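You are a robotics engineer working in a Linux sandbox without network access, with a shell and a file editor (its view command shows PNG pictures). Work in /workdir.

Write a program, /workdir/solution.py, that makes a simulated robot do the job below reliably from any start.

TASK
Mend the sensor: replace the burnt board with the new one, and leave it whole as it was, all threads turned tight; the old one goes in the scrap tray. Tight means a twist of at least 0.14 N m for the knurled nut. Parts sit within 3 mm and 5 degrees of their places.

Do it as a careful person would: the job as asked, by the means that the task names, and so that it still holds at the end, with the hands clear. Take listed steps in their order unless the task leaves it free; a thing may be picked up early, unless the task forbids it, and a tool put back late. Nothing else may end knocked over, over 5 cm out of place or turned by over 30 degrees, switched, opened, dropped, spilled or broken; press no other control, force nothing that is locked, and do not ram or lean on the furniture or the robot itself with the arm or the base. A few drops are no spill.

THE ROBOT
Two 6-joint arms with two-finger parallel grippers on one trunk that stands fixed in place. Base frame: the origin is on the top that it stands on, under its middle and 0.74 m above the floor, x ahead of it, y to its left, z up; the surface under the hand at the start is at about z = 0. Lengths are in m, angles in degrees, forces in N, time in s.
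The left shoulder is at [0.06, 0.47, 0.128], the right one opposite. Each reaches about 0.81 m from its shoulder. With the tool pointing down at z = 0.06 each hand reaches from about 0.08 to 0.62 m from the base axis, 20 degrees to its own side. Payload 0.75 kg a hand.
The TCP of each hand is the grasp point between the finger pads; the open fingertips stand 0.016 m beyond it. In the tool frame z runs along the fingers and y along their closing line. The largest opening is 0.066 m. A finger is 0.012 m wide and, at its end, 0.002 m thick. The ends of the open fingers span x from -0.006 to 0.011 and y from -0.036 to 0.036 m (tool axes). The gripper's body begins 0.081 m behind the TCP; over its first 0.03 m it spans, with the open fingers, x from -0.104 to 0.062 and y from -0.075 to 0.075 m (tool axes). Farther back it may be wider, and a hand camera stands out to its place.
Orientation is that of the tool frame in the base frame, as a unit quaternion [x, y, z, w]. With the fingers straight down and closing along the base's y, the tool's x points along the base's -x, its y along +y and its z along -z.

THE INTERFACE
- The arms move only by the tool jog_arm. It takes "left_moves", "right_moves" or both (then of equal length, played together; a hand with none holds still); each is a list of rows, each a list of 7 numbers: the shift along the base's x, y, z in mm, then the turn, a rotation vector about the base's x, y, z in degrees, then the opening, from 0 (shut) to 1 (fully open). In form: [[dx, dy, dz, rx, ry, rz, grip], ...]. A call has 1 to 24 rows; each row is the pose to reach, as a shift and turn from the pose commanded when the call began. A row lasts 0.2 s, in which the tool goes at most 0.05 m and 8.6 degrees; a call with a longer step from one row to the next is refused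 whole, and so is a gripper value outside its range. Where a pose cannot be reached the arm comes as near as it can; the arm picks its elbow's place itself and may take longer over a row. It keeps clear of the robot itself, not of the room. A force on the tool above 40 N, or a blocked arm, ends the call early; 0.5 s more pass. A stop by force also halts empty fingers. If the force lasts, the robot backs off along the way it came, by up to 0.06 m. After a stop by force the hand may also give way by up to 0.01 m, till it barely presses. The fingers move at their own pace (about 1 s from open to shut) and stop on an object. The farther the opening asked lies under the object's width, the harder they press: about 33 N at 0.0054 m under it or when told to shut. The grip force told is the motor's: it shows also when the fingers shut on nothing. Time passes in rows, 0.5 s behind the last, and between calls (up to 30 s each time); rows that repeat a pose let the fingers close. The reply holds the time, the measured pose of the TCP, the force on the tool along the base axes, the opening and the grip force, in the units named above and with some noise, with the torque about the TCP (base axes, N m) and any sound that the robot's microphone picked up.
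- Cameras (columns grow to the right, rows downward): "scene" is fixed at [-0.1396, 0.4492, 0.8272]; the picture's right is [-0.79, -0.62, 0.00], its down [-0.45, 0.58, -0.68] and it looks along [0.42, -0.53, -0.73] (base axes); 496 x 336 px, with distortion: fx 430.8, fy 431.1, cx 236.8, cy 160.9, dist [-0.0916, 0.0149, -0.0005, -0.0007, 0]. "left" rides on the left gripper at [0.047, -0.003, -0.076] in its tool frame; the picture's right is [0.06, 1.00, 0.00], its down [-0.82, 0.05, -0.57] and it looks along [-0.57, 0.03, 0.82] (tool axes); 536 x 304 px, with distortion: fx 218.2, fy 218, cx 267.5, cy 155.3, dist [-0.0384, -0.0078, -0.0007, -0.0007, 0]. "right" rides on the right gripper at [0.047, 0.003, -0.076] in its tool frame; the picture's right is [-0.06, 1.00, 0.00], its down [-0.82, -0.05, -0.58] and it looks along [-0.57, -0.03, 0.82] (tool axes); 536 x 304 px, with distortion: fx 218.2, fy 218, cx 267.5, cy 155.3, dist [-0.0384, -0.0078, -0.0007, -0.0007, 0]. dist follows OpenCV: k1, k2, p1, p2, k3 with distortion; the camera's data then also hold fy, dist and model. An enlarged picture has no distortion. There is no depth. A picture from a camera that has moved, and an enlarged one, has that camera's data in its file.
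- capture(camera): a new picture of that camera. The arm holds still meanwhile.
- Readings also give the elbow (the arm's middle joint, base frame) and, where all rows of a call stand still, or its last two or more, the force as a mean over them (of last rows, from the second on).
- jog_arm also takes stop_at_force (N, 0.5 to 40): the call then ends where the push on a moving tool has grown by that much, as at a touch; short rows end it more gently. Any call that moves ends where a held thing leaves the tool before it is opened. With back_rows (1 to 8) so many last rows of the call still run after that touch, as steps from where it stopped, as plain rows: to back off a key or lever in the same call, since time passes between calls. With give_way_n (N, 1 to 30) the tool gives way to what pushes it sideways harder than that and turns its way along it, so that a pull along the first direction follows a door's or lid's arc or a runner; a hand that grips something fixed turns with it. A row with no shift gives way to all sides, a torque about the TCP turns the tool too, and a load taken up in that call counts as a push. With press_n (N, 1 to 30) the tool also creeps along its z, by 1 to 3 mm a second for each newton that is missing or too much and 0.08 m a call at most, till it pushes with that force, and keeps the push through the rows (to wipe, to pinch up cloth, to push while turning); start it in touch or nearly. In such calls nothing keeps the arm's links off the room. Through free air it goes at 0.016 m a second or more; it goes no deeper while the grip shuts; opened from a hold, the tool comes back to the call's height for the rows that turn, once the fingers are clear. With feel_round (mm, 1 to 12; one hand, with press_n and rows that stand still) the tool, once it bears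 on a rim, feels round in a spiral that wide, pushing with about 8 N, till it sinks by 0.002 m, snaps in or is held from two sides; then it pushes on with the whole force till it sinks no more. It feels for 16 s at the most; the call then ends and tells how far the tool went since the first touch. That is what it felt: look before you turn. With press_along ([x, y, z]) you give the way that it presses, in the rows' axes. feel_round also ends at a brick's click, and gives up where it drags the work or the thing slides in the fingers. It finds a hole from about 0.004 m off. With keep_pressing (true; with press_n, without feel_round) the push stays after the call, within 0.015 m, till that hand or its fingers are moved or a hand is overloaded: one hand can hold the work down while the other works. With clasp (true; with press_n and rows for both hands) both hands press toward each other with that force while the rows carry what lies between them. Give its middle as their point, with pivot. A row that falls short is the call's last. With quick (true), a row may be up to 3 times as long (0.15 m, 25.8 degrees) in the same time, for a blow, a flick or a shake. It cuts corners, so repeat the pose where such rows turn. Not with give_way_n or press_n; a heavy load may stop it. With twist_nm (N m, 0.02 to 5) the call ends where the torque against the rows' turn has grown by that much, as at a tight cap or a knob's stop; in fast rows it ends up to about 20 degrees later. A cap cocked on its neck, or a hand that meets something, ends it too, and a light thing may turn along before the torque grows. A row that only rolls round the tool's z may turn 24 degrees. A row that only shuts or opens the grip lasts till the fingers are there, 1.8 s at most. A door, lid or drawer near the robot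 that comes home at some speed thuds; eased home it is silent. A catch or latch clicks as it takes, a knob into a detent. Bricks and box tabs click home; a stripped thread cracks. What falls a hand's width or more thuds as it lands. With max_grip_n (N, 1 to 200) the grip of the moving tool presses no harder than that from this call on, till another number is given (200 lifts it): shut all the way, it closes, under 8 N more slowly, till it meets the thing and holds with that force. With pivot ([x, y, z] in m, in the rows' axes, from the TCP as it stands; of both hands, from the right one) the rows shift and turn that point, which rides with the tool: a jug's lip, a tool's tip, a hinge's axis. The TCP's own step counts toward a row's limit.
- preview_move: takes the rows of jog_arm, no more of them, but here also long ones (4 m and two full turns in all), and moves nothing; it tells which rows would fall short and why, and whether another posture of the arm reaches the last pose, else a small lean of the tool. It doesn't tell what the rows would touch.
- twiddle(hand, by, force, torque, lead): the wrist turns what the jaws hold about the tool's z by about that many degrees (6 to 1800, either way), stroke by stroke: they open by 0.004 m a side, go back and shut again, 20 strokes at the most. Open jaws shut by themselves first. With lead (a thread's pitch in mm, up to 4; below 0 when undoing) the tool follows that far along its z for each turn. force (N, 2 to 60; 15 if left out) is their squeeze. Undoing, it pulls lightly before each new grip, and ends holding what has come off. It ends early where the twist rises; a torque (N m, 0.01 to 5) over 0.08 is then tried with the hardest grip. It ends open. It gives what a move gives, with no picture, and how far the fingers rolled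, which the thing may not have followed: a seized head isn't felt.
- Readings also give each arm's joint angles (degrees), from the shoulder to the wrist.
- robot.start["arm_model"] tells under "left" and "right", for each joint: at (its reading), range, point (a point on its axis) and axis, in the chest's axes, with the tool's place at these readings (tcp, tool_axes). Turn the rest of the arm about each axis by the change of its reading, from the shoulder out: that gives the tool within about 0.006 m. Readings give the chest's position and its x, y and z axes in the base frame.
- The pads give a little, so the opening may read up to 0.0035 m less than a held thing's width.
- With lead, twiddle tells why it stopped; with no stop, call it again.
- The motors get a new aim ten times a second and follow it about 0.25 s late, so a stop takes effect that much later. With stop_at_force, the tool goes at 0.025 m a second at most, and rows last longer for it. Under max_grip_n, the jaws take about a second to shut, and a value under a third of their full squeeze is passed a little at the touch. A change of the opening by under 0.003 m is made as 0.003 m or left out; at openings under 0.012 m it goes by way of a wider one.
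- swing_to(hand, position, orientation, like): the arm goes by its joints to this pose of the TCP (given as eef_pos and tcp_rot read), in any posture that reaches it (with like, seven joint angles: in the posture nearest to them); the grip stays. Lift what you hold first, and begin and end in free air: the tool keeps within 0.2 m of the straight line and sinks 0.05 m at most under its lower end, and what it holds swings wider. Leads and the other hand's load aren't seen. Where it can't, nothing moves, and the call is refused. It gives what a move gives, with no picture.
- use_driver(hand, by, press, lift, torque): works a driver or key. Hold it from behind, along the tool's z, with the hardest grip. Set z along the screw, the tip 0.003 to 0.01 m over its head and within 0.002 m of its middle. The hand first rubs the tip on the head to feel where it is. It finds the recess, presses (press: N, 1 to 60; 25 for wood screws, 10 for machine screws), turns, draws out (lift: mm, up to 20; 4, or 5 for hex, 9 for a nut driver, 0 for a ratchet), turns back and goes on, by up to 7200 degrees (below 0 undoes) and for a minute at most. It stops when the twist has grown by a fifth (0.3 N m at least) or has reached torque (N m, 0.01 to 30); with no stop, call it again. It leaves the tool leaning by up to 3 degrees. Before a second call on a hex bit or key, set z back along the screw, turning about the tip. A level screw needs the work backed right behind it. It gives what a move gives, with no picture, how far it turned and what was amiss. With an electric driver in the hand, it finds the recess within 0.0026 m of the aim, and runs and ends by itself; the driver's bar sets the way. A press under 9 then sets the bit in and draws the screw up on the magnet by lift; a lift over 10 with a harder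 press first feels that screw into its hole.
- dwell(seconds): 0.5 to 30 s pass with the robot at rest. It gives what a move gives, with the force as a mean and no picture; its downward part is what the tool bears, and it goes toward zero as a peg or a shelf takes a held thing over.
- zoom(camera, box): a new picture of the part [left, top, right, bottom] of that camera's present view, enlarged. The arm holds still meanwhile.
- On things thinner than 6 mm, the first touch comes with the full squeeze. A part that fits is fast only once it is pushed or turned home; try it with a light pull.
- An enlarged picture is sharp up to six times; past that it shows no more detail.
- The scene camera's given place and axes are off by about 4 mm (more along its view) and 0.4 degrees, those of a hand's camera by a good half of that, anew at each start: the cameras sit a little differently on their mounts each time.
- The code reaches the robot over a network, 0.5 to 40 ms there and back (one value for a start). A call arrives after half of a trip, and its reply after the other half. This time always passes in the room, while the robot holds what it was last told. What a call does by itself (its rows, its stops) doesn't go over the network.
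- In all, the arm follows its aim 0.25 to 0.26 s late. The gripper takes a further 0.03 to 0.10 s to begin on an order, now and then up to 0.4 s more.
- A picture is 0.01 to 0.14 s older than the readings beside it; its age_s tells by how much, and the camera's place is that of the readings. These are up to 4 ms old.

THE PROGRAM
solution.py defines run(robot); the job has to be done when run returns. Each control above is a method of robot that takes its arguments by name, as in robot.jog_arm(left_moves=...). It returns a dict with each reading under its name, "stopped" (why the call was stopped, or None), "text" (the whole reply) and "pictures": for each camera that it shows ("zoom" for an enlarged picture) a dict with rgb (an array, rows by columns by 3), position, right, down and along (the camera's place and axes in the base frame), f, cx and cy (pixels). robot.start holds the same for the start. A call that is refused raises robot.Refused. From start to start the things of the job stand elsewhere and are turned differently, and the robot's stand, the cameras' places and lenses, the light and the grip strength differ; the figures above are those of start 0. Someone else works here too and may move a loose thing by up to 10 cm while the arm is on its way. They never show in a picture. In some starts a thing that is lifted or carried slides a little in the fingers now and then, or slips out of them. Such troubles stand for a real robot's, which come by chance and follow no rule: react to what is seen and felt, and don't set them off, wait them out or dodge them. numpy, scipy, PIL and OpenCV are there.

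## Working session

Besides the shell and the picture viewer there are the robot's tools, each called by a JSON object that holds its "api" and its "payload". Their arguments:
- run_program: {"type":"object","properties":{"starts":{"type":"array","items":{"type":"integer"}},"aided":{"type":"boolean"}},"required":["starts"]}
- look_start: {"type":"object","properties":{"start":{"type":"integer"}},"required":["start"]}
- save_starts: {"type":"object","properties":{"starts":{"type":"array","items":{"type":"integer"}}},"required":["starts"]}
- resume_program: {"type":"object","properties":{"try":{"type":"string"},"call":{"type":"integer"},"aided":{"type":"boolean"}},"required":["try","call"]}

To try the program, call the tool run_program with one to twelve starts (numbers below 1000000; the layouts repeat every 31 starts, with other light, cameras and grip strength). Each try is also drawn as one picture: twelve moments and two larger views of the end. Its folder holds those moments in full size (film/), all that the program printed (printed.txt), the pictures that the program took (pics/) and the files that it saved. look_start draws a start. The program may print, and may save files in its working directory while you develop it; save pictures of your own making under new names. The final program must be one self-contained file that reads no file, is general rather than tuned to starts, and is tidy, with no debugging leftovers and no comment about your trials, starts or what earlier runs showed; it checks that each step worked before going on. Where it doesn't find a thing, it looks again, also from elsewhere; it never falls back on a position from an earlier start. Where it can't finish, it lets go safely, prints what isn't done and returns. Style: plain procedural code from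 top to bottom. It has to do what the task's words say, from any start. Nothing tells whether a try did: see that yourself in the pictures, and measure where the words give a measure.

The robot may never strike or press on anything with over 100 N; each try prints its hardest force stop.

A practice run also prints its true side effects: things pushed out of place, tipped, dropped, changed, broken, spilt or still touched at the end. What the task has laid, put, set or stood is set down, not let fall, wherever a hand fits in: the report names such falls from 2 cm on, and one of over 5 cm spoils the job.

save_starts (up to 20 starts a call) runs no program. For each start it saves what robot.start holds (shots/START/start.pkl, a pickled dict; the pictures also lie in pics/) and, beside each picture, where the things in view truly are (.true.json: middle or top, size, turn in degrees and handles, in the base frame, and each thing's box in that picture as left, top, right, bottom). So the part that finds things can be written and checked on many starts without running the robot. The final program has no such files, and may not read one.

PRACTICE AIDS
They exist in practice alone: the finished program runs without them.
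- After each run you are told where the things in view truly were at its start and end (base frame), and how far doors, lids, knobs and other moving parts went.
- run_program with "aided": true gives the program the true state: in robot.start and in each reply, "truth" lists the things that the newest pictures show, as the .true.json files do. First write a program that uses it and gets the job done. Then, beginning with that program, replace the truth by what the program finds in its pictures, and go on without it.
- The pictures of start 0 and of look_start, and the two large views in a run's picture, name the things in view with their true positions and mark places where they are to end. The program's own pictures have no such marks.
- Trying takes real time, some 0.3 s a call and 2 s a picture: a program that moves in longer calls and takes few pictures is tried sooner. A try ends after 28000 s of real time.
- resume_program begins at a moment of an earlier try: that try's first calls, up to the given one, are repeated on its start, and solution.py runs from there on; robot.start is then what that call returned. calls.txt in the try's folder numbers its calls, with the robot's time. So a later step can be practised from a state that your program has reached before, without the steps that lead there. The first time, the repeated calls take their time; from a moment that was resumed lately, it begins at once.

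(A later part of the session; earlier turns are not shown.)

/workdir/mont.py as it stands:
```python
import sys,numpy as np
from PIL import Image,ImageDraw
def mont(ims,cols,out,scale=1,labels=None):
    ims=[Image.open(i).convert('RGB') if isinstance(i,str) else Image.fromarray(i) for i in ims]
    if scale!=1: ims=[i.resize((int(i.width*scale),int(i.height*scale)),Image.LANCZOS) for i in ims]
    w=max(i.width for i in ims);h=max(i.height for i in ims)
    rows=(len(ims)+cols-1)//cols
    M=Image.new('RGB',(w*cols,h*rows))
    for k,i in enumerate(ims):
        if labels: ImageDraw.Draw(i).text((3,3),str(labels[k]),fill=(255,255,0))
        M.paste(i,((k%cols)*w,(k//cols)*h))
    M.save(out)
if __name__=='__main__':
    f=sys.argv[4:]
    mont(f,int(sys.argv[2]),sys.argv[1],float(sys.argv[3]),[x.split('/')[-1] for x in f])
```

```bash
cd /workdir && ls && wc -l src/*.py dev.py lib.py && cat src/10_geometry.py src/20_arm.py
```

```text
a1.py
a10.py
a11.py
a12.py
a13.py
a14.py
a15.py
a2.py
a3.py
a4.py
a5.py
a6.py
a7.py
a8.py
a9.py
dev.py
e1.py
e2.py
e3.py
e4.py
e5.py
e6.py
e7.py
e8.py
e9.py
explib.py
kin.py
lib.py
mont.py
pics
rr.py
runs
shots
solution.py
src
start0
t1.py
tmp
vis0.py
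vis1.py
   72 src/10_geometry.py
  195 src/20_arm.py
  310 src/30_vision.py
   41 src/40_parts.py
   35 dev.py
   32 lib.py
  685 total
import cv2
import numpy as np
from numpy.linalg import inv, norm
from scipy import ndimage
from scipy.optimize import least_squares
from scipy.spatial.transform import Rotation


class Trouble(Exception):
    """A step that could not be brought about."""


# ---------------------------------------------------------------- poses

def pose(shift=(0, 0, 0), turn=(0, 0, 0)):
    T = np.eye(4)
    T[:3, :3] = Rotation.from_rotvec(np.array(turn, float), degrees=True).as_matrix()
    T[:3, 3] = shift
    return T


def frame(axes, metres):
    """The pose with these three axes and this origin."""
    u, _, v = np.linalg.svd(np.array(axes, float).T)
    T = pose(np.array(metres) * 1000)
    T[:3, :3] = u @ v
    return T


def flat(x, y, z=0, yaw=0):
    return pose((x, y, z), (0, 0, yaw))


def turn_of(T):
    return Rotation.from_matrix(T[:3, :3]).as_rotvec(degrees=True)


def yaw_of(T):
    return np.degrees(np.arctan2(T[1, 0], T[0, 0]))


def tilt_of(T):
    return np.degrees(np.arccos(np.clip(T[2, 2], -1, 1)))


def levelled(T, z=None):
    return flat(T[0, 3], T[1, 3], T[2, 3] if z is None else z, yaw_of(T))


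def raised(T, dz):
    return pose((0, 0, dz)) @ T


def gap(A, B):
    """Shift and turn that lead from pose A to pose B, in the common axes."""
    return np.r_[B[:3, 3] - A[:3, 3], turn_of(B @ inv(A))]


def apply(T, points):
    return np.asarray(points, float) @ T[:3, :3].T + T[:3, 3]


def wrap(angle, period=360):
    return (angle + period / 2) % period - period / 2


def box_distance(x, y, a, b, r=0):
    """Signed distance from a rectangle with half sides a and b and corner radius r."""
    u, v = abs(x) - a + r, abs(y) - b + r
    return np.hypot(np.maximum(u, 0), np.maximum(v, 0)) + np.minimum(np.maximum(u, v), 0) - r


# ---------------------------------------------------------------- the arms

JOINTS = [0, 1, 3, 4, 5, 6]
FRICTION = np.array([0.12, 0.67, 0.49, 0.24, 0.28, 0.2])  # how far a moving joint trails its order
OPENING = 66.0
TIP = 16.0  # from the TCP to the fingertips
DOWN = pose(turn=(180, 0, 0))


def new_arm(robot, side):
    start = robot.start
    model = start["arm_model"][side]
    chest = frame(start["chest axes"], start["chest position"])
    axes = np.array(model["axis"])[JOINTS] @ chest[:3, :3].T
    arm = dict(robot=robot, side=side, at=np.array(model["at"])[JOINTS],
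               limits=np.array(model["range"])[JOINTS], axes=axes / norm(axes, axis=1)[:, None],
               points=apply(chest, np.array(model["point"])[JOINTS] * 1000),
               home=chest @ frame(model["tool_axes"], model["tcp"]), lens=start["pictures"][side],
               offset=np.zeros(6), opening=OPENING, views=[], held=None)
    read(arm, start)
    T = forward(arm, arm["q"])[0]
    arm["mount"] = inv(T) @ given_camera(arm["lens"])
    arm["order"] = solve(arm, flat(*T[:3, 3], 90 * round(yaw_of(T) / 90)) @ DOWN, arm["q"])
    arm["sag"] = arm["order"] - arm["q"]
    return arm


def forward(arm, q):
    """Tool pose and Jacobian at joint angles q."""
    T, points, axes = np.eye(4), [], []
    for point, axis, angle in zip(arm["points"], arm["axes"], np.radians(q - arm["at"])):
        points.append(T[:3, :3] @ point + T[:3, 3])
        axes.append(T[:3, :3] @ axis)
        step = np.eye(4)
        step[:3, :3] = cv2.Rodrigues(axis * angle)[0]
        step[:3, 3] = point - step[:3, :3] @ point
        T = T @ step
    T = T @ arm["home"]
    return T, np.vstack([np.radians(np.cross(axes, T[:3, 3] - np.array(points))).T, np.array(axes).T])


def solve(arm, goal, q):
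    for _ in range(25):
        T, J = forward(arm, q)
        miss = gap(T, goal)
        if norm(miss) < 0.005:
            return q
        step = np.linalg.solve(J.T @ J + 1e-4 * np.eye(6), J.T @ miss)
        q = q + step * min(1, 15 / abs(step).max())
    return None


def joints_for(arm, goal):
    """The joint readings at which the tool truly has this pose; None if it is out of reach."""
    q = arm["at"].copy()
    out = goal[:2, 3] - arm["points"][0, :2]
    was = arm["home"][:2, 3] - arm["points"][0, :2]
    swing = wrap(np.degrees(np.arctan2(out[1], out[0]) - np.arctan2(was[1], was[0])))
    q[0] += swing * np.sign(arm["axes"][0, 2])
    q[5] += wrap(yaw_of(goal) - yaw_of(arm["home"]) - swing) * np.sign(arm["axes"][5, 2])
    q = solve(arm, goal, q)
    if q is None:
        return None
    q = q - arm["offset"]
    q[5] = wrap(q[5])
    return q if np.all((q > arm["limits"][:, 0] + 3) & (q < arm["limits"][:, 1] - 3)) else None


def read(arm, reply):
    """Takes over a reply's readings; joint angles and TCP pose together are finer than either."""
    side = arm["side"]
    q = np.array(reply[side + "_joint angles"])[JOINTS]
    T, J = forward(arm, q)
    told = frame(Rotation.from_quat(reply[side + "_tcp_rot"]).as_matrix().T, reply[side + "_eef_pos"])
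    arm["q"] = q + np.linalg.solve(J.T @ J + 4 * np.eye(6), J.T @ gap(T, told))
    arm["width"] = reply[side + "_grip_width"] * 1000
    arm["force"] = np.array(reply[side + "_wrist_force"])
    arm["reply"] = reply


def tool(arm):
    return forward(arm, arm["q"] + arm["offset"])[0]


def camera(arm):
    return tool(arm) @ arm["mount"]


def slack(arm):
    """How far the order to each joint leads it; within FRICTION, the joint stays where it is."""
    return arm["order"] - arm["sag"] - arm["q"]


def play(arm, orders, opening=None, **options):
    """Gives the joints these orders in turn, as rows of jog_arm. Returns why it was stopped, if so."""
    opening = arm["opening"] = arm["opening"] if opening is None else opening
    path, last = [], arm["order"]
    for order in orders:
        change = gap(forward(arm, last)[0], forward(arm, order)[0])
        rolling = not np.any((order - last)[:5])
        count = int(abs(order - last)[5] / 23.5 if rolling else max(norm(change[:3]) / 45, norm(change[3:]) / 8)) + 1
        path += [last + (order - last) * (k + 1) / count for k in range(count)]
        last = order
    for first in range(0, len(path), 24):
        begin = forward(arm, arm["order"])[0]
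        rows = [[*gap(begin, forward(arm, order)[0]).tolist(), opening / OPENING] for order in path[first:first + 24]]
        read(arm, arm["robot"].jog_arm(**{arm["side"] + "_moves": rows}, **options))
        if arm["reply"]["stopped"]:
            arm["order"] = arm["q"]
            return arm["reply"]["stopped"]
        arm["order"] = path[first + len(rows) - 1]
    return None


def learn_sag(arm, before):
    """After a move through free air, each joint that moved trails its order by its friction."""
    moved = arm["q"] - before
    lead = np.where(abs(moved) > 0.4, np.sign(moved) * FRICTION, np.clip(slack(arm), -1.5 * FRICTION, 1.5 * FRICTION))
    arm["sag"] = arm["order"] - arm["q"] - lead


def go(arm, goal, step=35.0, opening=None, free=True, **options):
    """Takes the tool along a straight line to the goal, by so many mm a row, leading each joint by its friction."""
    begin, end = arm["q"], joints_for(arm, goal)
    if end is None:
        raise Trouble("a place is out of the %s arm's reach" % arm["side"])
    origin = tool(arm)
    way = goal[:3, 3] - origin[:3, 3]
    swing = max(norm(turn_of(goal @ inv(origin))), abs(end - begin)[5] - abs(end - begin)[0])
    count = int(1.15 * max(norm(way) / step, swing / min(6.5, step / 3))) + 1
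    path = [begin]
    for share in np.arange(1, count + 1) / count:
        share -= 0.15 * np.sin(2 * np.pi * share) / (2 * np.pi)
        q = begin + share * (end - begin) + arm["offset"]
        T = forward(arm, q)[0]
        T[:3, 3] = origin[:3, 3] + share * way
        straight = solve(arm, T, q)
        path.append((q if straight is None else straight) - arm["offset"])
    lead, orders = np.clip(slack(arm), -FRICTION, FRICTION), []
    for k in range(count):
        lead = np.where(abs(path[k + 1] - path[k]) > 0.03 / count, np.sign(path[k + 1] - path[k]) * FRICTION, lead)
        orders += [q + arm["sag"] + lead for q in (path[k:k + 2] if k == 0 and step < 20 else path[k + 1:k + 2])]
    stopped = play(arm, orders, opening, **options)
    if free and not stopped:
        learn_sag(arm, path[max(0, count - 3)] if count > 3 else begin)
    return stopped


def settle(arm, goal, within=0.5, height=1.0, lean=0.8, tries=12, free=True):
    """Creeps to the goal, leaving the finest part to the wrist. Tells whether it got there."""
    scale = np.array([within, within, height, lean, lean, within])
    for attempt in range(tries + 1):
        T, J = forward(arm, arm["q"] + arm["offset"])
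        miss = gap(T, goal) / scale
        there = max(norm(miss[:2]), abs(miss[2]), norm(miss[3:5]), abs(miss[5])) < 1
        if there or attempt == tries:
            return there
        J = J / scale[:, None]
        used = np.ones(6, bool)
        for _ in range(2):
            move = np.linalg.solve((J * used).T @ (J * used) + np.diag([8, 8, 8, 1, 1, 1]), (J * used).T @ miss)
            used = abs(move) > 0.05
        way, before = np.where(abs(move) > 0.03, np.sign(move), 0), arm["q"]
        stopped = play(arm, [arm["order"] + move + way * np.maximum(0.8 * FRICTION - way * slack(arm), 0)])
        if free and not stopped:
            learn_sag(arm, before)


def relax(arm):
    """Takes the strain off the joints, so that they don't creep."""
    play(arm, [arm["q"] + arm["sag"]])


def set_fingers(arm, opening, **options):
    play(arm, [arm["order"]] * 2, opening, **options)


def wrist(arm, q=None):
    """The wrist's roll; above zero is anticlockwise seen from above."""
    return (arm["q"] if q is None else q)[5] * np.sign(arm["axes"][5, 2])


def with_wrist(arm, goal, angle):
    """The goal, turned about the tool's axis so that the wrist has this roll."""
    reachable = [(turn, q) for turn in (0, 90) for q in [joints_for(arm, goal @ flat(0, 0, 0, turn))] if q is not None]
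    if not reachable:
        raise Trouble("a place is out of the %s arm's reach" % arm["side"])
    return goal @ flat(0, 0, 0, reachable[0][0] + wrist(arm, reachable[0][1]) - angle)


def roll(arm, angle, opening, step=23.0, **options):
    """Sets the fingers, then rolls the wrist alone by this angle."""
    count = int(abs(angle) / step) + 1
    change = np.array([0, 0, 0, 0, 0, angle * np.sign(arm["axes"][5, 2])])
    return play(arm, [arm["order"] + change * k / count for k in range(count + 1)], opening, **options)
```

```bash
cd /workdir && cat src/30_vision.py src/40_parts.py
```

```text
# ---------------------------------------------------------------- pictures

def given_camera(picture):
    return frame([picture["right"], picture["down"], picture["along"]], picture["position"])


def project(picture, points):
    """Pixels of points given in the camera's frame."""
    depth = np.maximum(points[..., 2], 1e-3)
    x, y = np.clip(points[..., 0] / depth, -1.6, 1.6), np.clip(points[..., 1] / depth, -1.2, 1.2)
    if picture.get("dist") is not None:
        k1, k2, p1, p2, k3 = picture["dist"]
        r = np.minimum(x * x + y * y, 2.8)
        s = 1 + r * (k1 + r * (k2 + r * k3))
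        x, y = x * s + 2 * p1 * x * y + p2 * (r + 2 * x * x), y * s + p1 * (r + 2 * y * y) + 2 * p2 * x * y
    return np.stack([picture["cx"] + picture["f"] * x, picture["cy"] + picture.get("fy", picture["f"]) * y], -1)


def inside(picture, pixels, margin=0):
    rows, columns = picture["rgb"].shape[:2]
    u, v = pixels[..., 0], pixels[..., 1]
    return (u >= margin) & (u <= columns - 1 - margin) & (v >= margin) & (v <= rows - 1 - margin)


def sample(image, pixels):
    pixels = pixels.astype(np.float32)
    return cv2.remap(image, pixels[..., 0], pixels[..., 1], cv2.INTER_LINEAR, borderMode=cv2.BORDER_REPLICATE)


def take(arm, points=None):
    """A picture by the hand's camera, enlarged about these points of the room if there are any."""
    robot, side = arm["robot"], arm["side"]
    if points is None:
        picture = dict(robot.capture(camera=side)["pictures"][side])
    else:
        whole = arm["lens"]
        rows, columns = whole["rgb"].shape[:2]
        pixels = project(whole, apply(inv(camera(arm)), points))
        low, high = pixels.min(0) - 8, pixels.max(0) + 8
        half = np.clip(max((high - low) / (columns, rows)), 1 / 6, 1) * np.array([columns, rows]) / 2
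        middle = np.clip((low + high) / 2, half, (columns, rows) - half)
        box = [int(round(value)) for value in (*(middle - half), *(middle + half))]
        picture = dict(robot.zoom(camera=side, box=box)["pictures"]["zoom"])
    picture.update(pose=camera(arm), q=arm["q"], mount=arm["mount"], width=arm["width"], held=arm["held"])
    return picture


def behind_hand(picture, points):
    """Which points (camera frame) are hidden by the fingers or by what they hold."""
    if "mount" not in picture:
        return np.zeros(points.shape[:-1], bool)
    eye, points = picture["mount"][:3, 3], apply(picture["mount"], points)
    hidden = np.zeros(points.shape[:-1], bool)
    for back in np.r_[0:12:1.5, 12:62:3]:
        share = (TIP - back - eye[2]) / np.maximum(points[..., 2] - eye[2], 1e-3)
        x, y = (eye[k] + share * (points[..., k] - eye[k]) for k in (0, 1))
        out = abs(y) - picture["width"] / 2
        hidden |= ((share < 1) & (x < 9.8 + 0.21 * back) & (x > -2.8 - 0.13 * back) & (out > -0.7)
                   & (out < (2.5 + 0.47 * back if back < 32 else 80)))
    return hidden


def outline(a, b, r, step):
    """Points and outward normals round a rounded rectangle."""
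    points, normals = [], []
    for k, corner in enumerate(((1, 1), (-1, 1), (-1, -1), (1, -1))):
        out = np.round([np.cos(k * np.pi / 2), np.sin(k * np.pi / 2)])
        across, along = (a, b - r) if k % 2 == 0 else (b, a - r)
        count = int(2 * along / step)
        for i in range(count):
            points.append(out * across + np.array([-out[1], out[0]]) * along * ((2 * i + 1) / count - 1))
            normals.append(out)
        count = int(round(r * np.pi / 2 / step))
        for i in range(count):
            angle = (k + (i + 0.5) / count) * np.pi / 2
            normals.append(np.array([np.cos(angle), np.sin(angle)]))
            points.append(np.multiply(corner, (a - r, b - r)) + r * normals[-1])
    return np.array(points), np.array(normals)


def prism(a, b, r, low, high, x=0.0, holes=(), fillet=0.0, rims=(1, 0), solid=True):
    """An upright rounded block with holes (a, b, r, x); rims names its top (1) and bottom (0) edges."""
    loops = [(a - fillet, b - fillet, max(r - fillet, 0), 0, 1)] + [(*hole, -1) for hole in holes]
    points, normals, tops = [np.zeros((0, 3))], [np.zeros((0, 3))], [np.zeros(0, bool)]
    for la, lb, lr, lx, sign in loops:
        p, n = outline(la, lb, lr, min(1.6, la / 3.5))
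        for top in rims:
            points.append(np.c_[p + (x + lx, 0), np.full(len(p), high - fillet if top else low + fillet)])
            normals.append(np.c_[sign * n, np.zeros(len(p))])
            tops.append(np.full(len(p), bool(top)))
    return dict(a=a, b=b, r=r, low=low, high=high, x=x, holes=holes, fillet=fillet, solid=solid,
                upright=a == b == r and len(rims) > 0,
                points=np.vstack(points), normals=np.vstack(normals), tops=np.concatenate(tops))


def lifted(shape, dz, dx=0.0):
    return [dict(s, low=s["low"] + dz, high=s["high"] + dz, x=s["x"] + dx, points=s["points"] + (dx, 0, dz))
            for s in shape]


def behind(shape, points, eye):
    """Which points are hidden from the eye by the shape."""
    hidden, ray = np.zeros(len(points), bool), eye - points
    rise = np.where(abs(ray[:, 2]) < 1e-6, 1e-6, ray[:, 2])
    for s in (s for s in shape if s["solid"]):
        skin = 0.1 + 0.4 * s["fillet"]
        enter = np.clip((s["low"] + skin - points[:, 2]) / rise, 0, 1)
        leave = np.clip((s["high"] - skin - points[:, 2]) / rise, 0, 1)
        share = enter[:, None] + (leave - enter)[:, None] * np.linspace(0, 1, max(3, int(s["high"] - s["low"]) // 2))
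        x, y = points[:, :1] + share * ray[:, :1] - s["x"], points[:, 1:2] + share * ray[:, 1:2]
        within = box_distance(x, y, s["a"], s["b"], s["r"]) < -skin
        for a, b, r, hx in s["holes"]:
            within &= box_distance(x - hx, y, a, b, r) > skin
        hidden |= within.any(1) & (leave != enter)
    return hidden


def edges(picture, T, shape):
    """Points and tangents of the edges that the picture shows of a shape at T (camera frame)."""
    eye = inv(T)[:3, 3]
    points, tangents = [], []
    for s in shape:
        p, n = s["points"], s["normals"]
        along = np.cross((0, 0, 1.0), n)
        facing = ((eye - p) * n).sum(1) > 0
        if s["fillet"]:
            out = np.cross(along, eye - p)
            p = p + s["fillet"] * out / norm(out, axis=1)[:, None] * np.sign((out * n).sum(1))[:, None]
        keep = facing != s["tops"] if s["fillet"] else facing | s["tops"]
        points.append(p[keep])
        tangents.append(along[keep])
        away = eye[:2] - (s["x"], 0)
        if s["upright"] and norm(away) > 3 * s["r"]:
            z = np.arange(s["low"] + 1, s["high"] - 0.5, 1.6)
            for angle in np.arctan2(away[1], away[0]) + np.array([1, -1]) * np.arccos(s["r"] / norm(away)):
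                points.append(np.c_[np.tile((s["x"] + s["r"] * np.cos(angle), s["r"] * np.sin(angle)), (len(z), 1)), z])
                tangents.append(np.tile((0, 0, 1.0), (len(z), 1)))
    points, tangents = np.vstack(points), np.vstack(tangents)
    seen = apply(T, points)
    keep = inside(picture, project(picture, seen), 3) & ~behind(shape, points, eye) & ~behind_hand(picture, seen)
    held = picture.get("held")
    if held and not picture.get("of_held"):
        to_held = inv(held["grasp"]) @ picture["mount"]
        keep &= ~behind(held["cover"], apply(to_held, seen), to_held[:3, 3])
    return points[keep], tangents[keep]


def edge_maps(rgb, blur):
    """For twelve directions, how surely an edge of that direction runs through or near each pixel."""
    image = cv2.GaussianBlur(100 * np.log(rgb.astype(np.float32) + 25), (0, 0), 1.0)
    gx, gy = cv2.Sobel(image, cv2.CV_32F, 1, 0) / 8, cv2.Sobel(image, cv2.CV_32F, 0, 1) / 8
    xx, xy, yy = (gx * gx).sum(2), (gx * gy).sum(2), (gy * gy).sum(2)
    grain = max(0.4, float(np.sqrt(np.median(xx + yy))))
    disc = cv2.getStructuringElement(cv2.MORPH_ELLIPSE, (2 * int(blur / 2) + 1,) * 2)
    maps = []
    for angle in np.arange(12) * np.pi / 12:
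        c, s = float(np.cos(angle)), float(np.sin(angle))
        power = np.maximum(c * c * xx + 2 * c * s * xy + s * s * yy, 0)
        sure = (power / (xx + yy + 1e-6)) ** 6 * np.clip((np.sqrt(power) / grain - 1.5) / 4, 0, 1)
        maps.append(cv2.GaussianBlur(cv2.dilate(sure, disc), (0, 0), blur / 2) if blur > 1 else sure)
    return np.array(maps)


def support(picture, poses, points, tangents, blur=1):
    """For each pose (camera frame), the share of the edge points that the picture bears out."""
    cache = picture.setdefault("maps", {})
    if blur not in cache:
        cache[blur] = edge_maps(picture["rgb"], blur)
    maps, turns = cache[blur], poses[:, :3, :3].transpose(0, 2, 1).astype(np.float32)
    seen = points.astype(np.float32) @ turns + poses[:, None, :3, 3].astype(np.float32)
    pixels = project(picture, seen)
    way = project(picture, seen + 0.5 * tangents.astype(np.float32) @ turns) - pixels
    direction = np.round(np.arctan2(-way[..., 0], way[..., 1]) * 12 / np.pi).astype(int) % 12
    u = np.round(pixels[..., 0]).astype(int).clip(0, maps.shape[2] - 1)
    v = np.round(pixels[..., 1]).astype(int).clip(0, maps.shape[1] - 1)
    return np.where(inside(picture, pixels), maps[direction, v, u], 0.15).mean(1)


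def varied(T, changes, middle):
    """T with each of the changes (shift, turn) made in its own axes, about the point middle."""
    steps = np.tile(np.eye(4), (len(changes), 1, 1))
    steps[:, :3, :3] = Rotation.from_rotvec(changes[:, 3:], degrees=True).as_matrix()
    steps[:, :3, 3] = changes[:, :3] + middle - steps[:, :3, :3] @ middle
    return T @ steps


def search(picture, T, edges_at, spread, middle, count=900):
    """The best of many poses round T, sought from coarse to fine."""
    random = np.random.default_rng(0)
    changes = random.normal(size=(count, 6)) * spread
    changes[0] = 0
    reach = picture["f"] * (max(spread[:3]) + 0.5 * max(spread[3:])) / norm(apply(T, middle))
    best = T
    for blur in [b for b in (10, 6, 4) if b < 0.9 * reach] + [2, 1]:
        points, tangents = edges_at(best)
        if len(points) < 12:
            break
        thin = slice(None, None, max(1, len(points) // 160))
        for _ in range(2):
            scores = support(picture, varied(T, changes, middle), points[thin], tangents[thin], blur)
            elite = changes[np.argsort(-scores)[:count // 30]]
            best = varied(T, elite[:1], middle)[0]
            scatter = 0.3 * np.cov(elite.T) + np.diag((0.03 * spread) ** 2)
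            changes = elite[random.integers(len(elite), size=count)]
            changes = changes + random.multivariate_normal(np.zeros(6), scatter, count)
            changes[0] = elite[0]
    return best


def refine(picture, T, edges_at, expected, spread, middle):
    """Moves T till its edges lie on the picture's. Also returns the information that they give."""
    image, steps = picture["rgb"].astype(np.float32), np.arange(-4.5, 4.6, 0.5)
    information = np.zeros((6, 6))
    for _ in range(2):
        points, tangents = edges_at(T)
        if len(points) < 12:
            break
        pixels = project(picture, apply(T, points))
        way = project(picture, apply(T, points + 0.1 * tangents)) - pixels
        way /= norm(way, axis=1)[:, None] + 1e-9
        across = np.c_[way[:, 1], -way[:, 0]]
        line = pixels[:, None] + steps[None, :, None] * across[:, None]
        profile = sum(sample(image, line + k * way[:, None]) for k in (-1.5, -0.5, 0.5, 1.5)) / 4
        slope = 2 * norm(ndimage.gaussian_filter1d(profile, 1.3, axis=1, order=1), axis=2)
        left, peak, right = slope[:, 2:-4], slope[:, 3:-3], slope[:, 4:-2]
        place = steps[3:-3] + 0.25 * np.clip((left - right) / np.minimum(left - 2 * peak + right, -1e-6), -1, 1)
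        worth = (((peak >= left) & (peak > right)) * np.clip((peak - 2.5) / 12, 0, 1)
                 * np.sqrt(peak / (peak.max(1, keepdims=True) + 1e-6)))
        for width in (1.5, 1.1, 0.8, 0.6, 0.6):
            tried = varied(T, np.vstack([np.zeros(6), 0.01 * np.eye(6)]), middle)
            shifts = np.array([((project(picture, apply(U, points)) - pixels) * across).sum(1) for U in tried])
            J, misses = (shifts[1:] - shifts[0]).T / 0.01, place - shifts[0][:, None]
            weights = worth / (1 + (misses / width) ** 2) ** 2
            pick = np.arange(len(points)), weights.argmax(1)
            information = J.T @ (J * weights[pick][:, None])
            pull = gap(pose(middle), inv(T) @ expected @ pose(middle)) / spread ** 2
            change = np.linalg.solve(information + np.diag(spread ** -2.0), J.T @ (weights[pick] * misses[pick]) + pull)
            T = varied(T, change[None], middle)[0]
    return T, information


def match(picture, guess, shape, spread, edges_at=None):
    """Fits a shape near its guessed pose in the room: its pose, and how well the picture bears it out."""
    edges_at = edges_at or (lambda T: edges(picture, T, shape))
    middle = np.array([0, 0, max(s["high"] for s in shape) * 0.8 if shape else 0])
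    expected, spread = inv(picture["pose"]) @ guess, np.array(spread, float)
    T, information = refine(picture, search(picture, expected, edges_at, spread, middle), edges_at,
                            expected, spread, middle)
    points, tangents = edges_at(T)
    score = support(picture, T[None], points, tangents)[0] if len(points) >= 12 else 0.0
    return dict(pose=picture["pose"] @ T, score=float(score), seen=T, information=information, middle=middle,
                points=len(points))


# ---------------------------------------------------------------- the arm's own errors

def finger_edges(width):
    """The outline of both fingertips as the hand's camera sees it, in the tool's frame."""
    points, tangents = [], []
    for sign in (1, -1):
        for begin, end in (((8.0, 0, TIP), (-1.0, 0, TIP)), ((-1.6, 0, TIP - 1), (-3.8, 0, TIP - 18)),
                           ((8.8, 1.7, TIP - 1.5), (12.2, 9.3, TIP - 18))):
            begin, end = (np.multiply(np.add(p, (0, width / 2, 0)), (1, sign, 1)) for p in (begin, end))
            points.append(np.linspace(begin, end, 20))
            tangents.append(np.tile((end - begin) / norm(end - begin), (20, 1)))
    return np.vstack(points), np.vstack(tangents)


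def find_mount(arm):
    """Corrects the camera's place on the hand by where it sees the open fingertips."""
    tips = [(x, y, z) for x in (-10, 10) for y in (-45, 45) for z in (TIP, -5)]
    picture = take(arm, apply(tool(arm), tips))
    found = match(picture, tool(arm), [], (2.5, 2.5, 2.5, 0.1, 0.1, 0.1), lambda T: finger_edges(arm["width"]))
    if found["score"] > 0.6:
        arm["mount"] = inv(found["seen"])
    return found["score"] > 0.6


def calibrate(arm, picture, found, name):
    """Adds a view of a thing that stands level on the table, and fits the joints' offsets to all views."""
    doubt = inv(found["information"] + 1e-4 * np.eye(6)) + np.diag(np.array([0.25, 0.25, 0.4, 0.15, 0.15, 0.1]) ** 2)
    arm["views"].append(dict(name=name, q=picture["q"], seen=found["seen"] @ pose(found["middle"]),
                             height=found["middle"][2], weight=np.linalg.cholesky(inv(doubt)).T))
    views = arm["views"] = arm["views"][:6] + arm["views"][6:][-14:]
    names = list(dict.fromkeys(view["name"] for view in views))

    def places(x):
        mount = arm["mount"] @ pose(turn=x[6:9])
        return [forward(arm, view["q"] + x[:6])[0] @ mount @ view["seen"] for view in views]

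    def misfit(x):
        things = dict(zip(names, x[9:].reshape(-1, 3)))
        terms = [x[:6] / 3.0, x[6:9] / 0.15,
                 (forward(arm, views[0]["q"] + x[:6])[0] - forward(arm, views[0]["q"])[0])[:3, 3] / 6.0]
        for view, place in zip(views, places(x)):
            tx, ty, yaw = things[view["name"]]
            miss = gap(np.eye(4), inv(place) @ flat(tx, ty, view["height"], yaw))
            miss[5] = wrap(miss[5], 180)
            terms.append(view["weight"] @ miss)
        return np.concatenate(terms)

    begin = np.r_[arm["offset"], np.zeros(3)]
    latest = {view["name"]: (place[0, 3], place[1, 3], yaw_of(place)) for view, place in zip(views, places(begin))}
    best = least_squares(misfit, np.concatenate([begin] + [latest[n] for n in names]), loss="soft_l1", f_scale=1.5,
                         max_nfev=25, x_scale="jac", ftol=1e-4)
    arm["offset"] = best.x[:6]
    picture["pose"] = forward(arm, picture["q"] + arm["offset"])[0] @ arm["mount"]
    return picture["pose"] @ found["seen"]


# ---------------------------------------------------------------- the things of the job

STUD_X, STUD_TOP, BASE_TOP = 38.0, 82.0, 20.0
HOLES = [(3.5, 3.5, 3.5, STUD_X), (3.5, 3.5, 3.5, -STUD_X)]
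BASE = [prism(62, 42, 2, 4.5, BASE_TOP, fillet=2)]
NUT = [prism(9.9, 9.9, 9.9, 2, 13, holes=[(3.2, 3.2, 3.2, 0)])]
PARTS = {
    "board": dict(seat=20, thick=9, wide=50, shape=[prism(48, 25, 2, 0, 9, holes=HOLES)]),
    "lamp frame": dict(seat=29, thick=14, wide=44, shape=[prism(48, 22, 3, 0, 14, holes=HOLES)]),
    "window": dict(seat=43, thick=8, wide=50, shape=[prism(48, 25, 3, 0, 8, holes=HOLES)]),
    "gel carrier": dict(seat=51, thick=8, wide=44, shape=[prism(48, 22, 3, 0, 8, holes=HOLES),
                                                          prism(21, 14, 3, 8, 19, fillet=2, rims=())]),
    "bezel": dict(seat=59, thick=8, wide=50, shape=[prism(48, 25, 4, 0, 8, holes=HOLES + [(22, 15.3, 0, 0)])]),
}
NUT_SEAT = 67.0


def sensor_shape(parts, nuts):
    """The base with so many parts on it, and with nuts on the named studs (1, -1)."""
    shape = list(BASE)
    for k, part in enumerate(list(PARTS.values())[:parts]):
        blocks = lifted(part["shape"], part["seat"])
        shape += blocks if k == parts - 1 else [dict(s, **prism(s["a"], s["b"], s["r"], s["low"], s["high"], rims=())) for s in blocks]
    for stud in (1, -1):
        if stud in nuts:
            shape += lifted(NUT, NUT_SEAT, stud * STUD_X)
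        else:
            shape.append(prism(2.9, 2.9, 2.9, BASE_TOP, STUD_TOP - 1, stud * STUD_X, rims=(1,)))
    return shape


def corners(T, a, b, top):
    return apply(T, [(x, y, z) for x in (-a, a) for y in (-b, b) for z in (0, top)])


def facing(arm, T):
    """T or T turned by half a turn: the one whose x points more toward the arm's shoulder."""
    toward = arm["points"][0, :2] - T[:2, 3]
    return T if T[:2, 0] @ toward > 0 else T @ flat(0, 0, 0, 180)
```

```bash
cd /workdir && cat dev.py lib.py rr.py mont.py; cat e7.py e8.py e9.py
```

```text
import pickle,time
np.set_printoptions(precision=2,suppress=True,linewidth=220)
class Rec:
    def __init__(s,r):
        s.r=r;s.start=r.start;s.Refused=r.Refused;s.n=0;s.f=open('rec.pkl','wb');s.truth=r.start.get('truth');s.dump('start',{},r.start)
    def dump(s,name,kw,rep):
        if isinstance(rep,dict):
            rep=dict(rep);rep['pictures']={k:dict(v,rgb=cv2.imencode('.png',v['rgb'])[1]) for k,v in rep.get('pictures',{}).items()}
        pickle.dump((name,kw,rep),s.f);s.f.flush()
    def __getattr__(s,name):
        def call(**kw):
            s.n+=1
            try: rep=getattr(s.r,name)(**kw)
            except s.Refused as e:
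                s.dump(name,kw,str(e));raise
            s.dump(name,kw,rep)
            if rep.get('truth'): s.truth=rep['truth']
            return rep
        return call
def show(arm,tag='',goal=None):
    T=tool(arm);r=arm['reply'];h=arm['side']
    print('[%d]'%arm['robot'].n,tag,'t%.0f'%r['time_s'],T[:3,3].round(1) if goal is None else gap(goal,T).round(1),'sl',slack(arm).round(1),'F',arm['force'].round(),'Tz',r[h+'_torque'][2],'w%.1f'%arm['width'],r[h+'_gripper_force'],r['stopped'] or '')
def extra(arm):
    print('   ',[l for l in arm['reply']['text'].split('\n') if not l.startswith(('left','right','chest','time_s'))])
def truth(robot,*names):
    print('    true',*[(t['name'].split()[-1],[round(1000*c) for c in t['centre']],t['yaw'],t['tilt']) for t in robot.truth if t['name'] in names])
def keep(name,*things):
    pickle.dump([{k:v for k,v in t.items() if k!='robot'} if isinstance(t,dict) else t for t in things],open(name+'.pkl','wb'))
def restore(robot,path):
    things=pickle.load(open('/workdir/runs/'+path+'.pkl','rb'))
    for t in things:
        if isinstance(t,dict) and 'side' in t: t['robot']=robot
    return things
import glob
exec(''.join(open(f).read() for f in sorted(glob.glob('/workdir/src/[1-8]*.py'))))
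np.set_printoptions(precision=2,suppress=True,linewidth=220)
class Fake:
    def __init__(s,start): s.start=start
def ik(arm,C,q):
    q=q.copy()
    for _ in range(30):
        T,J=forward(arm,q);m=gap(T,C);st=np.linalg.solve(J.T@J+1e-4*np.eye(6),J.T@m);q+=st*min(1,15/abs(st).max())
    return q
import pickle,rr
from mont import mont
def pictures_of(run,state,first=None):
    arm=pickle.load(open('/workdir/runs/'+state+'.pkl','rb'))[0]
    out={}
    for k,(n,kw,rep) in enumerate(rr.load(run)):
        if isinstance(rep,str): continue
        if arm['side']+'_eef_pos' in rep: read(arm,rep)
        if n in('zoom','capture'):
            p=rr.pic(rep);p.update(pose=camera(arm),q=arm['q'],mount=arm['mount'],width=arm['width'],held=None,tool=tool(arm),truth=rep.get('truth'));out[k]=p
    return arm,out
def overlay(pic,T,shape,scale=2,color=(255,0,255)):
    im=cv2.resize(pic['rgb'],None,fx=scale,fy=scale,interpolation=cv2.INTER_CUBIC)
    p,t=edges(pic,T,shape)
    for u,v in (project(pic,apply(T,p))+0.5)*scale-0.5: cv2.circle(im,(int(round(u)),int(round(v))),0,color,-1)
    return im
def topview(pic,T,z,a=55,b=32,s=10):
    X,Y=np.meshgrid(np.arange(-a,a,1/s),np.arange(-b,b,1/s))
    im=sample(pic['rgb'],project(pic,apply(T,np.stack([X,Y,0*X+z],-1))))
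    for x in range(-50,51,10): 
        for y in range(-30,31,5): cv2.drawMarker(im,(int((x+a)*s),int((y+b)*s)),(255,0,255),cv2.MARKER_CROSS,5)
    return im
import pickle,sys,numpy as np,cv2
np.set_printoptions(precision=2,suppress=True,linewidth=220)
def load(run):
    f=open('/workdir/runs/%s/rec.pkl'%run,'rb');out=[]
    while True:
        try: out.append(pickle.load(f))
        except Exception: break
    return out
def pic(rep):
    p=dict(list(rep['pictures'].values())[0]);p['rgb']=cv2.imdecode(p['rgb'],1);return p
if __name__=='__main__':
    R=load(sys.argv[1]);a,b=int(sys.argv[2]),int(sys.argv[3])
    for k,(n,kw,rep) in list(enumerate(R))[a:b+1]:
        h='left' if 'left_moves' in kw or kw.get('hand')=='left' or n=='start' else 'right'
        if isinstance(rep,str) or h+'_eef_pos' not in rep: print(k,n,rep if isinstance(rep,str) else '');continue
        rows=np.array(kw.get(h+'_moves',[[0]]))
        print(k,h[0],len(rows),rows[-1],np.array(rep[h+'_eef_pos'])*1000,np.array(rep[h+'_joint angles'])[[0,1,3,4,5,6]],rep[h+'_wrist_force'],[l for l in rep['text'].split('\n') if not l.startswith(('left_','right_','chest','time_s'))])
import sys,numpy as np
from PIL import Image,ImageDraw
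def mont(ims,cols,out,scale=1,labels=None):
    ims=[Image.open(i).convert('RGB') if isinstance(i,str) else Image.fromarray(i) for i in ims]
    if scale!=1: ims=[i.resize((int(i.width*scale),int(i.height*scale)),Image.LANCZOS) for i in ims]
    w=max(i.width for i in ims);h=max(i.height for i in ims)
    rows=(len(ims)+cols-1)//cols
    M=Image.new('RGB',(w*cols,h*rows))
    for k,i in enumerate(ims):
        if labels: ImageDraw.Draw(i).text((3,3),str(labels[k]),fill=(255,255,0))
        M.paste(i,((k%cols)*w,(k//cols)*h))
    M.save(out)
if __name__=='__main__':
    f=sys.argv[4:]
    mont(f,int(sys.argv[2]),sys.argv[1],float(sys.argv[3]),[x.split('/')[-1] for x in f])
def run(robot):
    robot=Rec(robot)
    T={t['name']:t for t in robot.start['truth']}
    c=T['sensor base']['centre']
    arm=new_arm(robot,'left' if c[1]>0 else 'right')
    other=new_arm(robot,'right' if c[1]>0 else 'left')
    sg=-np.sign(c[1])
    go(other,flat(330,sg*470,260,180)@DOWN,45)
    S=facing(arm,flat(c[0]*1000,c[1]*1000,0,T['sensor base']['yaw']));S0=S
    go(arm,S@flat(45,0,200)@DOWN);m0=arm['mount']
    print(find_mount(arm),gap(m0,arm['mount']))
    spread=(7,7,7,3,3,3)
    for V in (flat(45,0,200),flat(35,0,140),flat(0,0,0,40)@flat(45,0,150),flat(0,0,0,-40)@flat(45,0,150),flat(20,0,150)@pose(turn=(0,-20,0)),flat(30,0,125)):
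        go(arm,S@V@DOWN,rest=1)
        pic=take(arm,corners(S,70,50,82))
        f=match(pic,S,sensor_shape(5,(1,-1)),spread);spread=(3,3,3,1.5,1.5,1.5)
        P=calibrate(arm,pic,f,'sensor');S=levelled(P,0)
        print('%.2f'%f['score'],end=' ')
    print(gap(S0,P),arm['offset'])
    def at(G,q6): 
        q=joints_for(arm,G);return G@flat(0,0,0,-(q6-q[5]))
    for stud in (1,-1):
        G=S@flat(stud*STUD_X,0,74+TIP)@DOWN
        H=at(G,-165)
        arm['opening']=32
        go(arm,raised(H,20));settle(arm,raised(H,12),1.5,2);go(arm,H,10)
        n=robot.n;print(settle(arm,H),robot.n-n);relax(arm);show(arm,'at',H);print(arm['q'])
        roll(arm,330,0,max_grip_n=30);show(arm,'rolled',at(G,165));extra(arm)
        roll(arm,-330,32);show(arm,'back',H)
        take(arm,corners(S@flat(stud*STUD_X,0,60),18,18,25));truth(robot,'knurled nut','sensor base')
        go(arm,raised(H,25))
def run(robot):
    robot=Rec(robot)
    arm,S,G=restore(robot,'012_start0/state109')
    read(arm,robot.start)
    # nut 1
    G=with_wrist(arm,S@flat(STUD_X,0,77+TIP)@DOWN,0)
    roll(arm,-wrist(arm),32);print(settle(arm,G));relax(arm);show(arm,'at',G)
    set_fingers(arm,0,max_grip_n=25);show(arm,'shut',G)
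    take(arm,corners(S@flat(STUD_X,0,70),18,18,25))
    go(arm,raised(G,16),5,free=False);show(arm,'up',raised(G,16));truth(robot,'knurled nut','sensor base')
    take(arm,corners(S@flat(STUD_X,0,70),18,18,35))
    def park(x,y,yaw,z):
        Q=flat(x,y,z+TIP,yaw)@DOWN
        go(arm,raised(Q,tool(arm)[2,3]-Q[2,3]));go(arm,raised(Q,12));settle(arm,raised(Q,10),2,1.5,1.5)
        go(arm,raised(Q,-1),4,free=False);show(arm,'down',Q);relax(arm)
        set_fingers(arm,min(66,arm['width']+16));go(arm,raised(Q,30),15);go(arm,raised(Q,60)@flat(25,0))
        take(arm,corners(flat(x,y,0,yaw),55,35,20))
        go(arm,raised(Q,110))
    park(90,240,90,4);truth(robot,'knurled nut')
    # nut 2
    G=with_wrist(arm,S@flat(-STUD_X,0,74+TIP)@DOWN,-100)
    go(arm,raised(G,20),opening=32);settle(arm,raised(G,12),1.5,2,2);go(arm,G,10);print(settle(arm,G));relax(arm);show(arm,'at',G)
    set_fingers(arm,0,max_grip_n=30);show(arm,'shut',G)
    def nut(): return min((t for t in robot.truth if t['name']=='knurled nut'),key=lambda t:norm(np.array(t['centre'][:2])*1000-G[:2,3]))['yaw']
    def base(): return [t['yaw'] for t in robot.truth if t['name']=='sensor base']
    for a in [10]*7+[-10]*3+[-5]*22:
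        roll(arm,a,0);print(a,'w %.1f sl %.2f Tz %.2f'%(wrist(arm),slack(arm)[5],arm['reply']['left_torque'][2]),nut(),base())
        if abs(base()[0]+121)>2: break
    roll(arm,165-wrist(arm),0)
    for k in range(7):
        roll(arm,-330,32)
        H=with_wrist(arm,raised(G,0.5*k),-165)
        if not settle(arm,H,1.5,2,1.2,0): settle(arm,H,0.8,1.2);relax(arm)
        roll(arm,330,0);show(arm,'rolled',H);truth(robot,'knurled nut','sensor base')
    G=tool(arm);go(arm,raised(G,16),5,free=False);show(arm,'up',raised(G,16));truth(robot,'knurled nut','sensor base')
    park(140,260,90,G[2,3]-TIP-73);truth(robot,'knurled nut')
    keep('state%d'%robot.n,arm,S)
    for name,spot,depth in (('bezel',(200,220,90),1.5),('gel carrier',(300,140,120),2.5),('window',(300,40,120),1.5),('lamp frame',(200,330,160),5),('board',(130,320,100),2.5)):
        part=PARTS[name]
        for V in (flat(35,0,140),flat(20,0,part['seat']+50)):
            go(arm,S@V@DOWN,opening=64);take(arm,corners(S,70,50,82))
        G=S@flat(3,0,part['seat']+depth+TIP)@DOWN
        settle(arm,raised(G,15),1,1.5,1);go(arm,G,8);print(name,settle(arm,G));relax(arm)
        set_fingers(arm,0,max_grip_n=25);show(arm,'shut',G)
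        U=raised(G,90-part['seat']);go(arm,U,6,free=False);show(arm,'up',U);truth(robot,'sensor base')
        take(arm);take(arm,corners(S@flat(0,0,90),52,30,10))
        park(*spot,depth)
        keep('state%d'%robot.n,arm,S)
    for V in (flat(35,0,140),flat(30,0,110)):
        go(arm,S@V@DOWN,opening=64);take(arm,corners(S,70,50,82))
    keep('state%d'%robot.n,arm,S)
def run(robot):
    robot=Rec(robot)
    arms={s:new_arm(robot,s) for s in('left','right')}
    def rest(arm):
        sg=np.sign(arm['points'][0,1]);go(arm,with_wrist(arm,flat(300,sg*480,280)@DOWN,0),45)
    rest(arms['right'])
    T={t['name']:t for t in robot.start['truth']}
    out=[]
    for side in ('left','right'):
        arm=arms[side];sg=np.sign(arm['points'][0,1])
        H=flat(230,sg*190,270)@DOWN
        go(arm,with_wrist(arm,H,-120),45);print(find_mount(arm))
        for k in range(3):
            if k: roll(arm,120,66)
            set_fingers(arm,66)
            out.append((side,take(arm)))
        T.update({t['name']:t for t in robot.truth})
        for name in (('board',) if side=='left' else ('scrap tray',)):
            c=T[name]['centre'];P=facing(arm,flat(c[0]*1000,c[1]*1000,0,T[name]['yaw']))
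            for z in (170,90):
                go(arm,P@flat(30,0,z)@DOWN,45);out.append((name,take(arm,corners(P,70,50,20))))
        go(arm,raised(tool(arm),100));rest(arm)
    pickle.dump((out,T),open('survey.pkl','wb'))
```

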